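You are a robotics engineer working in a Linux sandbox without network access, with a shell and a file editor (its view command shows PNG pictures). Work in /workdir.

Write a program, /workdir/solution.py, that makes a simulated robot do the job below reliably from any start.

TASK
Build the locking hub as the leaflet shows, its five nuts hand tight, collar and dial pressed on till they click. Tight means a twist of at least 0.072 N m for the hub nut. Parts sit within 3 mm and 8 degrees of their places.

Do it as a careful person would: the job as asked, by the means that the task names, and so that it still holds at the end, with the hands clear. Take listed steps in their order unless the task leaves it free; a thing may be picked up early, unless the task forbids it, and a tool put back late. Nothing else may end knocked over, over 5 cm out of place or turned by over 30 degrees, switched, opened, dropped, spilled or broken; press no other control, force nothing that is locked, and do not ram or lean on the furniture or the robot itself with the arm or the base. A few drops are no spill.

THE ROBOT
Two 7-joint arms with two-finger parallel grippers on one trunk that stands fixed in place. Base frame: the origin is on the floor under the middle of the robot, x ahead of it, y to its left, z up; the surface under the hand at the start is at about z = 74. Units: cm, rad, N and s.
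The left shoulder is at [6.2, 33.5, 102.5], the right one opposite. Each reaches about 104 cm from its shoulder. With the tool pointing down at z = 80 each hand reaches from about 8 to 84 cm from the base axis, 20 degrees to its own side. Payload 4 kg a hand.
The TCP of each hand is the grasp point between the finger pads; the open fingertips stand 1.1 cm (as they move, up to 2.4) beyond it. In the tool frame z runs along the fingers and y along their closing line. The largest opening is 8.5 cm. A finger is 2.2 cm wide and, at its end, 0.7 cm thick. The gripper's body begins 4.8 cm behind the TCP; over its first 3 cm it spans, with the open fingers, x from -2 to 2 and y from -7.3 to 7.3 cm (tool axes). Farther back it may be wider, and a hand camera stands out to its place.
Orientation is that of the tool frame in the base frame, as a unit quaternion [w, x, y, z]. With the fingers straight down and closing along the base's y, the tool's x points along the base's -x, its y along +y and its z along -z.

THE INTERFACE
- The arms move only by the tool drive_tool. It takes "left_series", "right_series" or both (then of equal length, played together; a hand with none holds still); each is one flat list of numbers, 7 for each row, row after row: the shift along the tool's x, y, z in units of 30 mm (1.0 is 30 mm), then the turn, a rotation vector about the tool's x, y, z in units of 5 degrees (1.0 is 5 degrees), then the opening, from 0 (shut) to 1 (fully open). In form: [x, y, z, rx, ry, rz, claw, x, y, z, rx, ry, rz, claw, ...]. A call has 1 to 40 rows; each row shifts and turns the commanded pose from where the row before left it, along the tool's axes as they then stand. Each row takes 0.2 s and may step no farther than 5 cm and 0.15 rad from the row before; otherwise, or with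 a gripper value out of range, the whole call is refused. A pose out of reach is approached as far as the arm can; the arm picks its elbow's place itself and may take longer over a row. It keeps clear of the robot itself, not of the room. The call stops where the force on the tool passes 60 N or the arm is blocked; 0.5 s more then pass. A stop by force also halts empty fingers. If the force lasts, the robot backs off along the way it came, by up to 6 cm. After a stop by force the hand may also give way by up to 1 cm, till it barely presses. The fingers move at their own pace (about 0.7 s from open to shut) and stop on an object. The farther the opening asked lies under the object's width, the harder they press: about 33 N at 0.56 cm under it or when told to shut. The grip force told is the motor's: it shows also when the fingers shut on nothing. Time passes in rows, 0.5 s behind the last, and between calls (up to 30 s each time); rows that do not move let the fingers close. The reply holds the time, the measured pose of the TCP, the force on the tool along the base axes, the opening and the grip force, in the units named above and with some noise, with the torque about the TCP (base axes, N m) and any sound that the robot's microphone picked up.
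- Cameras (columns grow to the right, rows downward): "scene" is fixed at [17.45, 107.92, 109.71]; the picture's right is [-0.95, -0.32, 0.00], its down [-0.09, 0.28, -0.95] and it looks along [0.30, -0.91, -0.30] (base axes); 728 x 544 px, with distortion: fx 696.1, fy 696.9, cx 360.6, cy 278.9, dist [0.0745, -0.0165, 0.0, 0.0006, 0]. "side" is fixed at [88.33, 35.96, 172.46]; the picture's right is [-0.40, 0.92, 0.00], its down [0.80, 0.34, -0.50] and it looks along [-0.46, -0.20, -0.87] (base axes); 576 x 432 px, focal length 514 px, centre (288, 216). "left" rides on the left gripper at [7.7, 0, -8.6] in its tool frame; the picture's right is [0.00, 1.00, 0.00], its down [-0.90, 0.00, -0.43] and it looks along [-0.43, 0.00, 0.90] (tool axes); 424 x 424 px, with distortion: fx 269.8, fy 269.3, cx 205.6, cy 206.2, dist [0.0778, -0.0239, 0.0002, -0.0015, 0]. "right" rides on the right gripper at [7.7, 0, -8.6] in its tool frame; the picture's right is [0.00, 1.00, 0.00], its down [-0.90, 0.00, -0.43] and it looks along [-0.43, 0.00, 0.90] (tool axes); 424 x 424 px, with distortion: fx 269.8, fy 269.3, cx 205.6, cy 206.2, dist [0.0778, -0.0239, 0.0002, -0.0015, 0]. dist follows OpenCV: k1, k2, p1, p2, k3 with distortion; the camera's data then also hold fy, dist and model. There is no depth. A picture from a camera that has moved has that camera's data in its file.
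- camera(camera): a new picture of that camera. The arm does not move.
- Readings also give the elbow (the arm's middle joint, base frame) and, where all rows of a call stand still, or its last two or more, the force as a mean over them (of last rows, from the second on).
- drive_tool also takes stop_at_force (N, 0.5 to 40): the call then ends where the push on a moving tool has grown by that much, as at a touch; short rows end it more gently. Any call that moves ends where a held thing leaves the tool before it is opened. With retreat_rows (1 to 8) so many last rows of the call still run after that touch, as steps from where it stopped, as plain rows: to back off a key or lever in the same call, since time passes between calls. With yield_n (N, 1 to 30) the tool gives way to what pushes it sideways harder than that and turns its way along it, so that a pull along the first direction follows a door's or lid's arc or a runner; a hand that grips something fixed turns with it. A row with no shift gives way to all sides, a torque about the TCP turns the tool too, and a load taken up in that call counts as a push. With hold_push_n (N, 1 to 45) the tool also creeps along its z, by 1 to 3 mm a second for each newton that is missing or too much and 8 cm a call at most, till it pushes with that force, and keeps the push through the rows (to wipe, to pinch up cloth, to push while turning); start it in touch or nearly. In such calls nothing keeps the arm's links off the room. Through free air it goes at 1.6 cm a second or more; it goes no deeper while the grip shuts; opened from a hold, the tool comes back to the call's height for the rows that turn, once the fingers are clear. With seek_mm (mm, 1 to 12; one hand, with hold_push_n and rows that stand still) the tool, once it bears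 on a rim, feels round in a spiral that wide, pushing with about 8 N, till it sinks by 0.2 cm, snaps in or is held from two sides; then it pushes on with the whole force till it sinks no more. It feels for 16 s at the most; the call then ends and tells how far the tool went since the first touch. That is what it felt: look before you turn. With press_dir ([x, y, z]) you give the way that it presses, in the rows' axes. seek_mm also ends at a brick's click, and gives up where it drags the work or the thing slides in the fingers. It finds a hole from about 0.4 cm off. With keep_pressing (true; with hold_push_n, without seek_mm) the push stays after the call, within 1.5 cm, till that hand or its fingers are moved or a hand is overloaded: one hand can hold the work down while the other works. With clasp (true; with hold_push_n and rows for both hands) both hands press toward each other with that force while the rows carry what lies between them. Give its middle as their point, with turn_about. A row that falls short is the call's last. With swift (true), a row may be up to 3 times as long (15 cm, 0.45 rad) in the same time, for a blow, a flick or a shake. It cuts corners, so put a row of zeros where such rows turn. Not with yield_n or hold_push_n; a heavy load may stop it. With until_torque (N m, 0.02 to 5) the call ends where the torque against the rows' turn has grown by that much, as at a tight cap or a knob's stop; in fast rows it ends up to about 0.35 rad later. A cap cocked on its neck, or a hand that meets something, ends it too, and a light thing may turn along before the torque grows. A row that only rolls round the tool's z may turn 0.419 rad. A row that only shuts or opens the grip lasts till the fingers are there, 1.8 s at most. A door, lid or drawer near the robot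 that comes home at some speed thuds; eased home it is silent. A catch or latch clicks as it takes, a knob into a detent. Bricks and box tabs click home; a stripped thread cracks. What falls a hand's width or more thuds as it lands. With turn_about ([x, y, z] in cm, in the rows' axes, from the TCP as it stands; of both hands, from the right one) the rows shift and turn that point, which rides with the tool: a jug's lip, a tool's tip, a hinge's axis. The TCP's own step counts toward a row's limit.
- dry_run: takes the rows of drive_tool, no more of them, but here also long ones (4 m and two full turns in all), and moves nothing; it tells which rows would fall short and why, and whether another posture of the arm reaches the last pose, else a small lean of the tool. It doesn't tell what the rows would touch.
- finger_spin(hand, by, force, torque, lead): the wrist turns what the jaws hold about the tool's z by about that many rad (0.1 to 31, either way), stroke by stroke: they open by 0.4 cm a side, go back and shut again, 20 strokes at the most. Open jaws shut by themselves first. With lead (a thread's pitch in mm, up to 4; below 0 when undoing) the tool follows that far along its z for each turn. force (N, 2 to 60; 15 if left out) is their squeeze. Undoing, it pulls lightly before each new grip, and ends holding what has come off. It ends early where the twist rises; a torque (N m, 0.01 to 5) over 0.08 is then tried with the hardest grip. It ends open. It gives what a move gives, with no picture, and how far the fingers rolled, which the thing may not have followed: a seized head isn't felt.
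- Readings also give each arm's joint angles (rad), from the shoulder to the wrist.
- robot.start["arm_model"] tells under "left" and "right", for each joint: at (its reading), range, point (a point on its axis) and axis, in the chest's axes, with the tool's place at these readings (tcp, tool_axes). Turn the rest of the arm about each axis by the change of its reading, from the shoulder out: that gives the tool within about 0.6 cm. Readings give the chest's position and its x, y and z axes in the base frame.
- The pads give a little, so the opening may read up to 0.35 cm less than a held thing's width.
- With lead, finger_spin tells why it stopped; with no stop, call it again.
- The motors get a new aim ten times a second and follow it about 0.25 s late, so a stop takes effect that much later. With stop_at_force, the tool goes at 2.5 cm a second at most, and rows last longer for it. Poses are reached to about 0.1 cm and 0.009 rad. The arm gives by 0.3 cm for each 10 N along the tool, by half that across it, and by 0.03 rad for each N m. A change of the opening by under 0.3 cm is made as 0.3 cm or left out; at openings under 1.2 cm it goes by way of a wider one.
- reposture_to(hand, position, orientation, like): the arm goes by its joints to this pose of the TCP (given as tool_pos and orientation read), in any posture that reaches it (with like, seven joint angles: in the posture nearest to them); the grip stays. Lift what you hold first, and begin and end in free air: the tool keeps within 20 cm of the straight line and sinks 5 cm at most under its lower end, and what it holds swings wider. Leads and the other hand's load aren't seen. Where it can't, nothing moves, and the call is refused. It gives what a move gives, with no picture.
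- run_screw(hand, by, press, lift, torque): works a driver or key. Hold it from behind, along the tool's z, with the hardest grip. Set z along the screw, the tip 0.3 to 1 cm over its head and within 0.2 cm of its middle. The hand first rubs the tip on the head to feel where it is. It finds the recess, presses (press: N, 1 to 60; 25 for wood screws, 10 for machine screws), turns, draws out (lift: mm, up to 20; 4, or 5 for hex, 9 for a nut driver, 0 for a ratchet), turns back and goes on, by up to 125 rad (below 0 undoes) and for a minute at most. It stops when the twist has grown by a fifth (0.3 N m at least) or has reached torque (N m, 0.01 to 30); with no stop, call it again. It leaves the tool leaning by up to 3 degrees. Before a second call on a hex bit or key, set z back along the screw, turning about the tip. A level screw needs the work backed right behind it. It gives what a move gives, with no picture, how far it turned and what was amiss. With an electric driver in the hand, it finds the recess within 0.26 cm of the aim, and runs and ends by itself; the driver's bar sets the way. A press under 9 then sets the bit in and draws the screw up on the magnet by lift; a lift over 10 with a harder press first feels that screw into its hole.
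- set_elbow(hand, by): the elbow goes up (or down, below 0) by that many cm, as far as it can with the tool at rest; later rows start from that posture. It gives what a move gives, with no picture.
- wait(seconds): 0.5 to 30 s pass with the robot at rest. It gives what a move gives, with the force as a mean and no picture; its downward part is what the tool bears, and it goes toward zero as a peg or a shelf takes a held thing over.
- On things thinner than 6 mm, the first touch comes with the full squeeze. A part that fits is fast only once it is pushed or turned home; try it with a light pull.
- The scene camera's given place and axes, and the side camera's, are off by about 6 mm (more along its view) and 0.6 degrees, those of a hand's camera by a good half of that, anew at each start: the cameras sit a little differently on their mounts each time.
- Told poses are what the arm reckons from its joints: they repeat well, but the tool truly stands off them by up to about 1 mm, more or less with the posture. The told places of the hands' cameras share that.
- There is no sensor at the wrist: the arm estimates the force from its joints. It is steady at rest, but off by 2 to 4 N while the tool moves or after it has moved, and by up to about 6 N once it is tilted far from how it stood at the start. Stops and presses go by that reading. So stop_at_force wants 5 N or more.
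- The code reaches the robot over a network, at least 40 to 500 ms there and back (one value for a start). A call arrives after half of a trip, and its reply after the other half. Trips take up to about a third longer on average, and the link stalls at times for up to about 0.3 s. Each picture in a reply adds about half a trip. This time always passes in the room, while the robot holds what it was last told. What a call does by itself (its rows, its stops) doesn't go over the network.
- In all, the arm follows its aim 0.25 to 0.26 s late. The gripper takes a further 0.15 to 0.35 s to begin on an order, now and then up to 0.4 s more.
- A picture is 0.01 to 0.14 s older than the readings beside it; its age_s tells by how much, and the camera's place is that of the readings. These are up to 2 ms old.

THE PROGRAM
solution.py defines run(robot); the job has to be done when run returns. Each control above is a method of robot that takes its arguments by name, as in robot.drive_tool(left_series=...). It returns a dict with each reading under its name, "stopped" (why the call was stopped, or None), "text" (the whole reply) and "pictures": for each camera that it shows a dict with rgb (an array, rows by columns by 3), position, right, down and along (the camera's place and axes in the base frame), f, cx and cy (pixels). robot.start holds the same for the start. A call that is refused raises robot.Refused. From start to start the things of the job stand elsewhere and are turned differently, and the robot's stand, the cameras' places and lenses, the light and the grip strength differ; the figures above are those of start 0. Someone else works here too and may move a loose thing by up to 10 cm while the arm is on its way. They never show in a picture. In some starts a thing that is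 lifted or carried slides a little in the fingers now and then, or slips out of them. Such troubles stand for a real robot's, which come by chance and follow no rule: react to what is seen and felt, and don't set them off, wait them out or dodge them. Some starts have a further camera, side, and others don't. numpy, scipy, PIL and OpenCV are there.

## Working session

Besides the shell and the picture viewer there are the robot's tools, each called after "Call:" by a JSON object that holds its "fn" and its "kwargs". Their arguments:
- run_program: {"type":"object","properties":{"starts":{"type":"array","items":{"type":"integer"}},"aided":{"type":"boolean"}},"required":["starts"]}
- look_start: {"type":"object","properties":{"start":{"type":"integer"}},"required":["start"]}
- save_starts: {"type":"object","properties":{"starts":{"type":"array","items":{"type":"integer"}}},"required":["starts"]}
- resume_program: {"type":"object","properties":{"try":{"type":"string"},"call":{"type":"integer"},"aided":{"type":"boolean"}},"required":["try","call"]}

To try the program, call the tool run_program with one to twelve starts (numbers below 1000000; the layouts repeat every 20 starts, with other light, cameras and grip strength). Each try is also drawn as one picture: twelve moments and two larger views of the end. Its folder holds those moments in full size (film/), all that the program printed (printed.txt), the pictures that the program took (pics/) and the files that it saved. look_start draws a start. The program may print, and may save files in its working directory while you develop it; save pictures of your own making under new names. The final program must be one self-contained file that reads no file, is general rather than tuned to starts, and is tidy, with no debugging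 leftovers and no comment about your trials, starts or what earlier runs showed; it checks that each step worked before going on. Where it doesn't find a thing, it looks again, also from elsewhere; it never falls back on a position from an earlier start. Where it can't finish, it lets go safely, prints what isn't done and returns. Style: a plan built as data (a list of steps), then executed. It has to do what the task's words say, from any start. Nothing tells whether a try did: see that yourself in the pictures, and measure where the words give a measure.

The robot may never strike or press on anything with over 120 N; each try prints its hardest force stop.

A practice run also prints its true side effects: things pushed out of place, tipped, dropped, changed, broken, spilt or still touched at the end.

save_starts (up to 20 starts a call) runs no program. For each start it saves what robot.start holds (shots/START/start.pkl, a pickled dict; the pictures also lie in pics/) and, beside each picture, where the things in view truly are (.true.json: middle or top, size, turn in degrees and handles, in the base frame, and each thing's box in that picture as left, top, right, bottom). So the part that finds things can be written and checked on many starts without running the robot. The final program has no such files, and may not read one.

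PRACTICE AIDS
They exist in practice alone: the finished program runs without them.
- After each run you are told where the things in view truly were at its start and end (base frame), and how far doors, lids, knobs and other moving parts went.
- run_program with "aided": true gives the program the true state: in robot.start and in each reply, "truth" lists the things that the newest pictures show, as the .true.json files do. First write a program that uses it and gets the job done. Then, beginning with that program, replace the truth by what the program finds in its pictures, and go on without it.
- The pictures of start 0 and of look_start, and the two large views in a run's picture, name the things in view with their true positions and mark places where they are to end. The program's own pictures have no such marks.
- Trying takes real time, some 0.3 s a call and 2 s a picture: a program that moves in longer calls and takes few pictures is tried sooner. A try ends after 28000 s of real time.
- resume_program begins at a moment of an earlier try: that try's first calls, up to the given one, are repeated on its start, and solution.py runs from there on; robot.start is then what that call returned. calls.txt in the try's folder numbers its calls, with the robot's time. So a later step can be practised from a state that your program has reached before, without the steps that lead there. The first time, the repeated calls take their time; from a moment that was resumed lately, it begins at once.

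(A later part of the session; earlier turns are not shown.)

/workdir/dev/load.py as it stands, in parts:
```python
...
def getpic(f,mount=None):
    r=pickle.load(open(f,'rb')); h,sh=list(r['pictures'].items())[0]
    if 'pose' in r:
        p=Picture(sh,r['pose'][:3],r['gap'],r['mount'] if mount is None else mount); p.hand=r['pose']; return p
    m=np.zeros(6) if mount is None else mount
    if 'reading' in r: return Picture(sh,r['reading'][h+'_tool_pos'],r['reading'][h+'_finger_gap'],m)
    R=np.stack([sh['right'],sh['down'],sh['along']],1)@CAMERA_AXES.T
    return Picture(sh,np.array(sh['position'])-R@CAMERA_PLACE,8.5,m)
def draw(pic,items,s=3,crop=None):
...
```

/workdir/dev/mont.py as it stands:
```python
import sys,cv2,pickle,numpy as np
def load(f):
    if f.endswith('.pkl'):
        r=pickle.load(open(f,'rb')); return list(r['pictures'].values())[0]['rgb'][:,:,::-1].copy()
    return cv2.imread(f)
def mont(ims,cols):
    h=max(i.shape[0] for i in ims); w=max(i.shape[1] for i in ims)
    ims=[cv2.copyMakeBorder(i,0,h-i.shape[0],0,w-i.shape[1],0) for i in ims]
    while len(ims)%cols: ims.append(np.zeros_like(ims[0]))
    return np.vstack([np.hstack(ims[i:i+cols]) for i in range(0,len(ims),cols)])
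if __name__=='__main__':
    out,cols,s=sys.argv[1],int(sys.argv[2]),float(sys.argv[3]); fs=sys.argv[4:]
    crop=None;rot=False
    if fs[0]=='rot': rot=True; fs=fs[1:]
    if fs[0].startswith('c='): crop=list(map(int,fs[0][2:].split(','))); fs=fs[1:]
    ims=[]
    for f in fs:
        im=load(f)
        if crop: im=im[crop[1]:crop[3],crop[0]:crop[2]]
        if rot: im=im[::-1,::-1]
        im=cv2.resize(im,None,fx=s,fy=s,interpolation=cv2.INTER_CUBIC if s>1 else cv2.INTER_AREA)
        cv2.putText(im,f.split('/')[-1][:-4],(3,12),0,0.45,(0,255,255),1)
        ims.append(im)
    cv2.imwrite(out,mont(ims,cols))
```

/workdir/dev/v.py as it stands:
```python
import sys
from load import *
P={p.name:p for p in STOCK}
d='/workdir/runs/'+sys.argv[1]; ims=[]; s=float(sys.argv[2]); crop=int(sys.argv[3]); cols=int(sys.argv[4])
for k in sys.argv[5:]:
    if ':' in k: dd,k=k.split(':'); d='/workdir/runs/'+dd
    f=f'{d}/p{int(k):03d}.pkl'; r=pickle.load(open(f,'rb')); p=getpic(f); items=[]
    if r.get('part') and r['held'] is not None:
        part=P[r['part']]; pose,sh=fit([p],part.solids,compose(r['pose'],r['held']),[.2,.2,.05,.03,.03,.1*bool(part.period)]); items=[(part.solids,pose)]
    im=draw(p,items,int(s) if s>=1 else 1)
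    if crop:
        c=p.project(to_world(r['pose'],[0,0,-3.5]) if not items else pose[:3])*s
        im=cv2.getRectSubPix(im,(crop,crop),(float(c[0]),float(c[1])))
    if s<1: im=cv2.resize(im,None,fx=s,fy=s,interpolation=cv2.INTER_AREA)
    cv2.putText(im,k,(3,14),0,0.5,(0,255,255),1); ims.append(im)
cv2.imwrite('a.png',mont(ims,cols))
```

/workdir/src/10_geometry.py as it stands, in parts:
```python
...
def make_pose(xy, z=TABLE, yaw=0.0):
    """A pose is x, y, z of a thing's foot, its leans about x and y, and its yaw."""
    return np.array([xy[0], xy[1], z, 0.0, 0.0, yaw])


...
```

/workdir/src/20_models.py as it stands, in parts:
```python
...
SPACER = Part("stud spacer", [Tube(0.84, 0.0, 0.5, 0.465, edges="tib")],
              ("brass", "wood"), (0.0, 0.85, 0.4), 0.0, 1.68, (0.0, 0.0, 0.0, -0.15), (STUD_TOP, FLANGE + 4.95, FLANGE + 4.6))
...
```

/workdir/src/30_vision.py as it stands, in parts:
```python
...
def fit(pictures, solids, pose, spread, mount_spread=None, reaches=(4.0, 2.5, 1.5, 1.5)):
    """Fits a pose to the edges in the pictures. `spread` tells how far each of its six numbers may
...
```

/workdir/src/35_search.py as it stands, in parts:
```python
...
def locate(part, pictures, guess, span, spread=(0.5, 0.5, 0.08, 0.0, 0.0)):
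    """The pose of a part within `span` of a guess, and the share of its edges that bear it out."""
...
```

View /workdir/runs/018_start83/film.png

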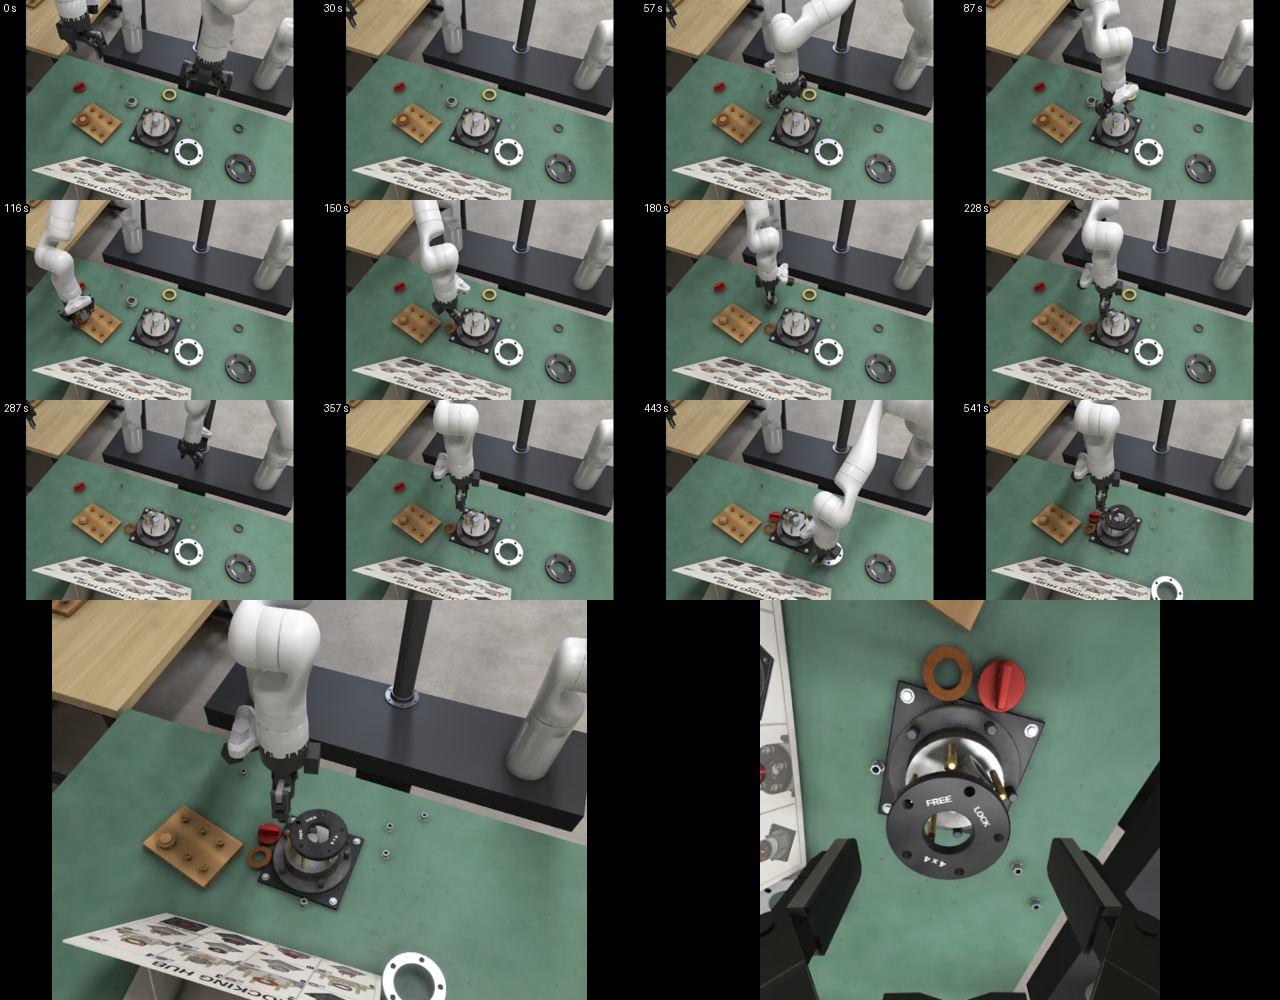

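```bash
cd /workdir && grep -E "seen|\? " runs/018_start81/motion.txt | cut -c1-200 | tail -32; grep -E "seen" runs/018_start82/motion.txt | cut -c1-200 | tail -8; grep search runs/018_start83/motion.txt | cut -c1-200; cd dev; python v.py 018_start81 3 400 4 52 53 65 66 
```

```text
# [17] ? retaining collar [33.25 38.25] 0.79 [33.839 38.368 73.998  0.     0.     0.   ] 0.655
# [17] ? drive gear [27.5 23. ] 0.526 [27.522 23.047 74.     0.     0.     0.   ] 0.895
# [17] ? hub nut [30.25  5.75] 0.99 [30.508  5.935 74.     0.     0.    -0.334] 0.584
# [17] ? hub nut [49.   1.5] 0.967 [49.108  1.315 73.999  0.     0.     0.192] 0.79
# [17] ? hub nut [37.5 -6. ] 0.957 [37.534 -6.059 74.     0.     0.     0.206] 0.778
# [17] ? hub nut [44.25 -2.5 ] 0.954 [44.305 -2.58  74.     0.     0.     0.027] 0.677
# [17] ? hub nut [57.5   5.25] 0.947 [57.538  5.443 74.001  0.     0.     0.175] 0.628
# [17] ? hub nut [23.75 66.75] 0.765 [24.271 66.572 73.999  0.     0.     0.035] 0.265
# [17] ? hub nut [ 29.   -49.75] 0.418 [ 29.15  -50.082  74.002   0.      0.     -0.366] 0.347
# [17] ? hub nut [ 24.25 -49.25] 0.394 [ 24.85  -49.046  73.997   0.      0.     -0.519] 0.33
# [18] seen hub body [55.877 25.892 73.99   0.     0.    -0.302] [0.188 0.043] 0.763
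# [19] seen hub body [55.846 25.842 74.045  0.     0.    -0.289] [-0.031 -0.051] 0.701
# [24] seen hub cover [42.774 50.236 74.012  0.     0.     0.15 ] [ 0.002 -0.11 ] 0.702
# [25] seen hub cover [42.785 50.253 73.975  0.     0.     0.152] [0.011 0.017] 0.613
# [30] seen stud spacer [ 58.513 -10.809  77.002   0.      0.      4.643] [0.082 0.019] 0.557
# [31] seen stud spacer [ 58.511 -10.79   77.003   0.      0.      4.643] [-0.002  0.019] 0.51
# [41] seen stud spacer [ 51.881 -17.058  77.002   0.      0.      4.643] [0.099 0.158] 0.532
# [42] seen stud spacer [ 51.843 -17.172  77.007   0.      0.      4.643] [-0.038 -0.114] 0.603
# [52] seen stud spacer [59.32  -6.133 77.001  0.     0.     4.643] [0.514 0.234] 0.472
# [53] seen stud spacer [59.236 -6.158 77.001  0.     0.     4.643] [-0.084 -0.025] 0.347
# [54] seen hub nut [44.333 -2.537 73.994  0.     0.     0.016] [0.028 0.043] 0.73
# [55] seen hub nut [44.402 -2.497 73.998  0.     0.    -0.051] [0.069 0.04 ] 0.796
# [65] seen hub nut [30.344  5.77  73.99   0.     0.     0.071] [-0.164 -0.166] 0.739
# [66] seen hub nut [30.506  5.897 74.     0.     0.    -0.373] [0.162 0.127] 0.027
# [67] seen hub nut [37.666 -5.942 73.998  0.     0.     0.297] [0.131 0.116] 0.777
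# [68] seen hub nut [37.651 -5.954 73.981  0.     0.     0.202] [-0.015 -0.012] 0.762
# [78] seen hub nut [57.552  5.41  73.99   0.     0.    -0.065] [ 0.014 -0.033] 0.788
# [79] seen hub nut [57.515  5.331 73.977  0.     0.    -0.045] [-0.037 -0.079] 0.853
# [89] seen hub nut [49.036  1.371 73.996  0.     0.    -0.086] [-0.072  0.056] 0.816
# [90] seen hub nut [49.046  1.443 73.99   0.     0.    -0.144] [0.01  0.071] 0.862
# [99] seen dial [ 43.915 -25.365  73.994   0.      0.      0.405] [-0.01   0.108] 0.925
# [100] seen dial [ 43.925 -25.372  74.007   0.      0.      0.398] [ 0.01  -0.006] 0.827
# [75] seen hub nut [ 43.661 -30.781  74.004   0.      0.      0.379] [ 0.022 -0.051] 0.684
# [85] seen hub nut [ 46.885 -26.099  74.      0.      0.      0.238] [ 0.325 -0.566] 0.025
# [86] seen hub nut [ 27.643 -11.46   73.99    0.      0.     -0.036] [-0.24   0.023] 0.766
# [87] seen hub nut [ 27.703 -11.436  73.986   0.      0.     -0.018] [0.06  0.024] 0.574
# [97] seen hub nut [ 31.309 -10.021  73.997   0.      0.      0.393] [-0.19  -0.035] 0.682
# [98] seen hub nut [ 31.355 -10.062  73.994   0.      0.     -0.079] [ 0.046 -0.041] 0.775
# [108] seen dial [ 33.471 -26.956  74.026   0.      0.      1.225] [0.064 0.192] 0.814
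# [109] seen dial [ 33.454 -26.924  74.018   0.      0.      1.192] [-0.018  0.031] 0.84
# [24] search thrust washer [47.462 -3.962 79.   ] 13.0 found [47.462 -3.962 74.2  ] tilt 0 0.0 true ([51.0, -14.3, 74.7], 11)
# [28] search thrust washer [ 51.056 -13.672  74.7  ] 2.5 found [ 51.056 -13.672  74.2  ] tilt 0 0.0 true ([51.0, -14.3, 74.7], 11)
# [35] search drive gear [47.462 -3.962 79.   ] 13.0 found [47.462 -3.962 75.2  ] tilt 0 0.0 true ([46.4, -6.4, 81.9], 90)
# [39] search drive gear [47.054 -6.522 81.9  ] 2.5 found [47.054 -6.522 75.2  ] tilt 0 0.0 true ([46.4, -6.4, 81.9], 90)
# [46] search clutch ring [47.462 -3.962 79.   ] 13.0 found [47.462 -3.962 74.7  ] tilt 0 0.0 true ([11.7, -2.1, 17.1], 90)
# [50] search clutch ring [11.982 -2.217 17.1  ] 2.5 found [11.982 -2.217 74.7  ] tilt 0 0.0 true ([11.7, -2.1, 17.1], 90)
# [57] search retaining collar [47.462 -3.962 79.   ] 13.0 found [47.462 -3.962 74.4  ] tilt 0 0.0 true ([42.5, 0.5, 77.9], 57)
# [61] search retaining collar [42.814  1.105 77.9  ] 2.5 found [42.814  1.105 74.4  ] tilt 0 0.0 true ([42.5, 0.5, 77.9], 57)
# [68] search dial [47.462 -3.962 79.   ] 13.0 found [47.462 -3.962 75.525] tilt 0 0.0 true None
# [75] search hub body [47.462 -3.962 79.   ] 13.0 found [47.462 -3.962 75.7  ] tilt 0 0.0 true None
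# [82] search hub cover [47.462 -3.962 79.   ] 13.0 found [47.462 -3.962 74.6  ] tilt 0 0.0 true None
```

View /workdir/dev/a.png

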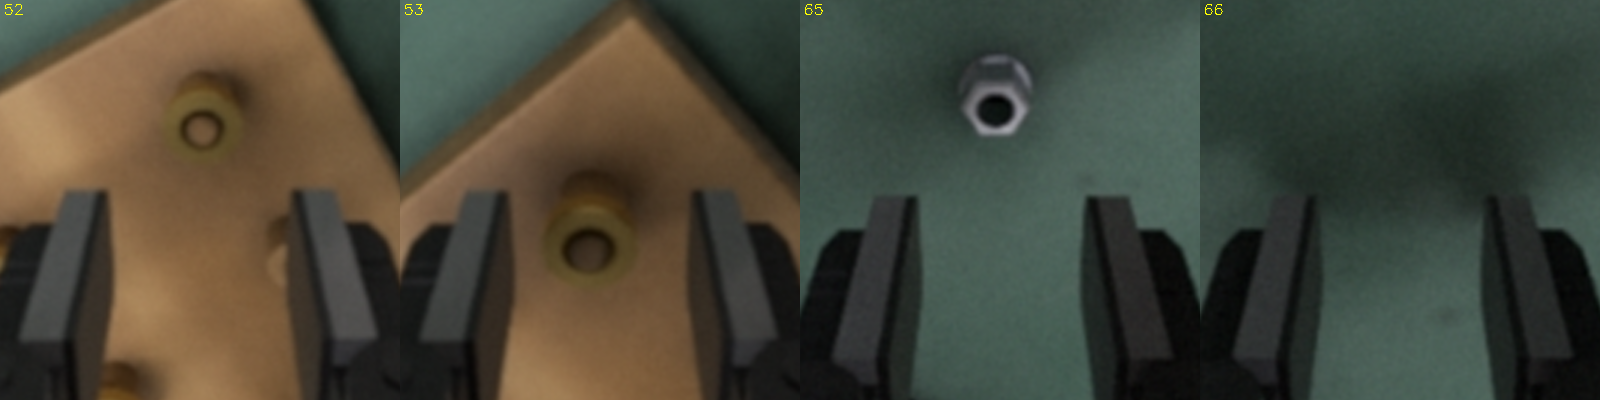

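```bash
cd /workdir/dev && cat > t13.py <<'E'
from load import *
ims=[]
for k,fx in ((52,(59.32,-6.133)),(53,(59.236,-6.158))):
    p=getpic(f'/workdir/runs/018_start81/p{k:03d}.pkl')
    for g in (fx,(58.8,-6.4)):
        pose,sh=fit([p],SPACER.solids,make_pose(g,77.0),[.5,.5,.08,0,0,0],reaches=(2.5,1.5,1.5)); print(k,pose,sh)
        ims.append(draw(p,[(SPACER.solids,pose)],6,360))
    pose,sh=locate(SPACER,[p],make_pose((58.8,-6.4),77),0.3); print(pose,sh)
    ims.append(draw(p,[(SPACER.solids,pose)],6,360))
cv2.imwrite('a.png',mont(ims,3))
E
python t13.py
```

```text
52 [59.32  -6.134 77.001  0.     0.     0.   ] 0.42109960317611694
52 [58.858 -6.455 77.004  0.     0.     0.   ] 0.42330408096313477
[58.86  -6.454 77.004  0.     0.     0.   ] 0.42448100447654724
53 [59.232 -6.163 77.001  0.     0.     0.   ] 0.3403715491294861
53 [58.83  -6.441 77.001  0.     0.     0.   ] 0.6700683236122131
[58.83  -6.44  77.001  0.     0.     0.   ] 0.6724277138710022
```

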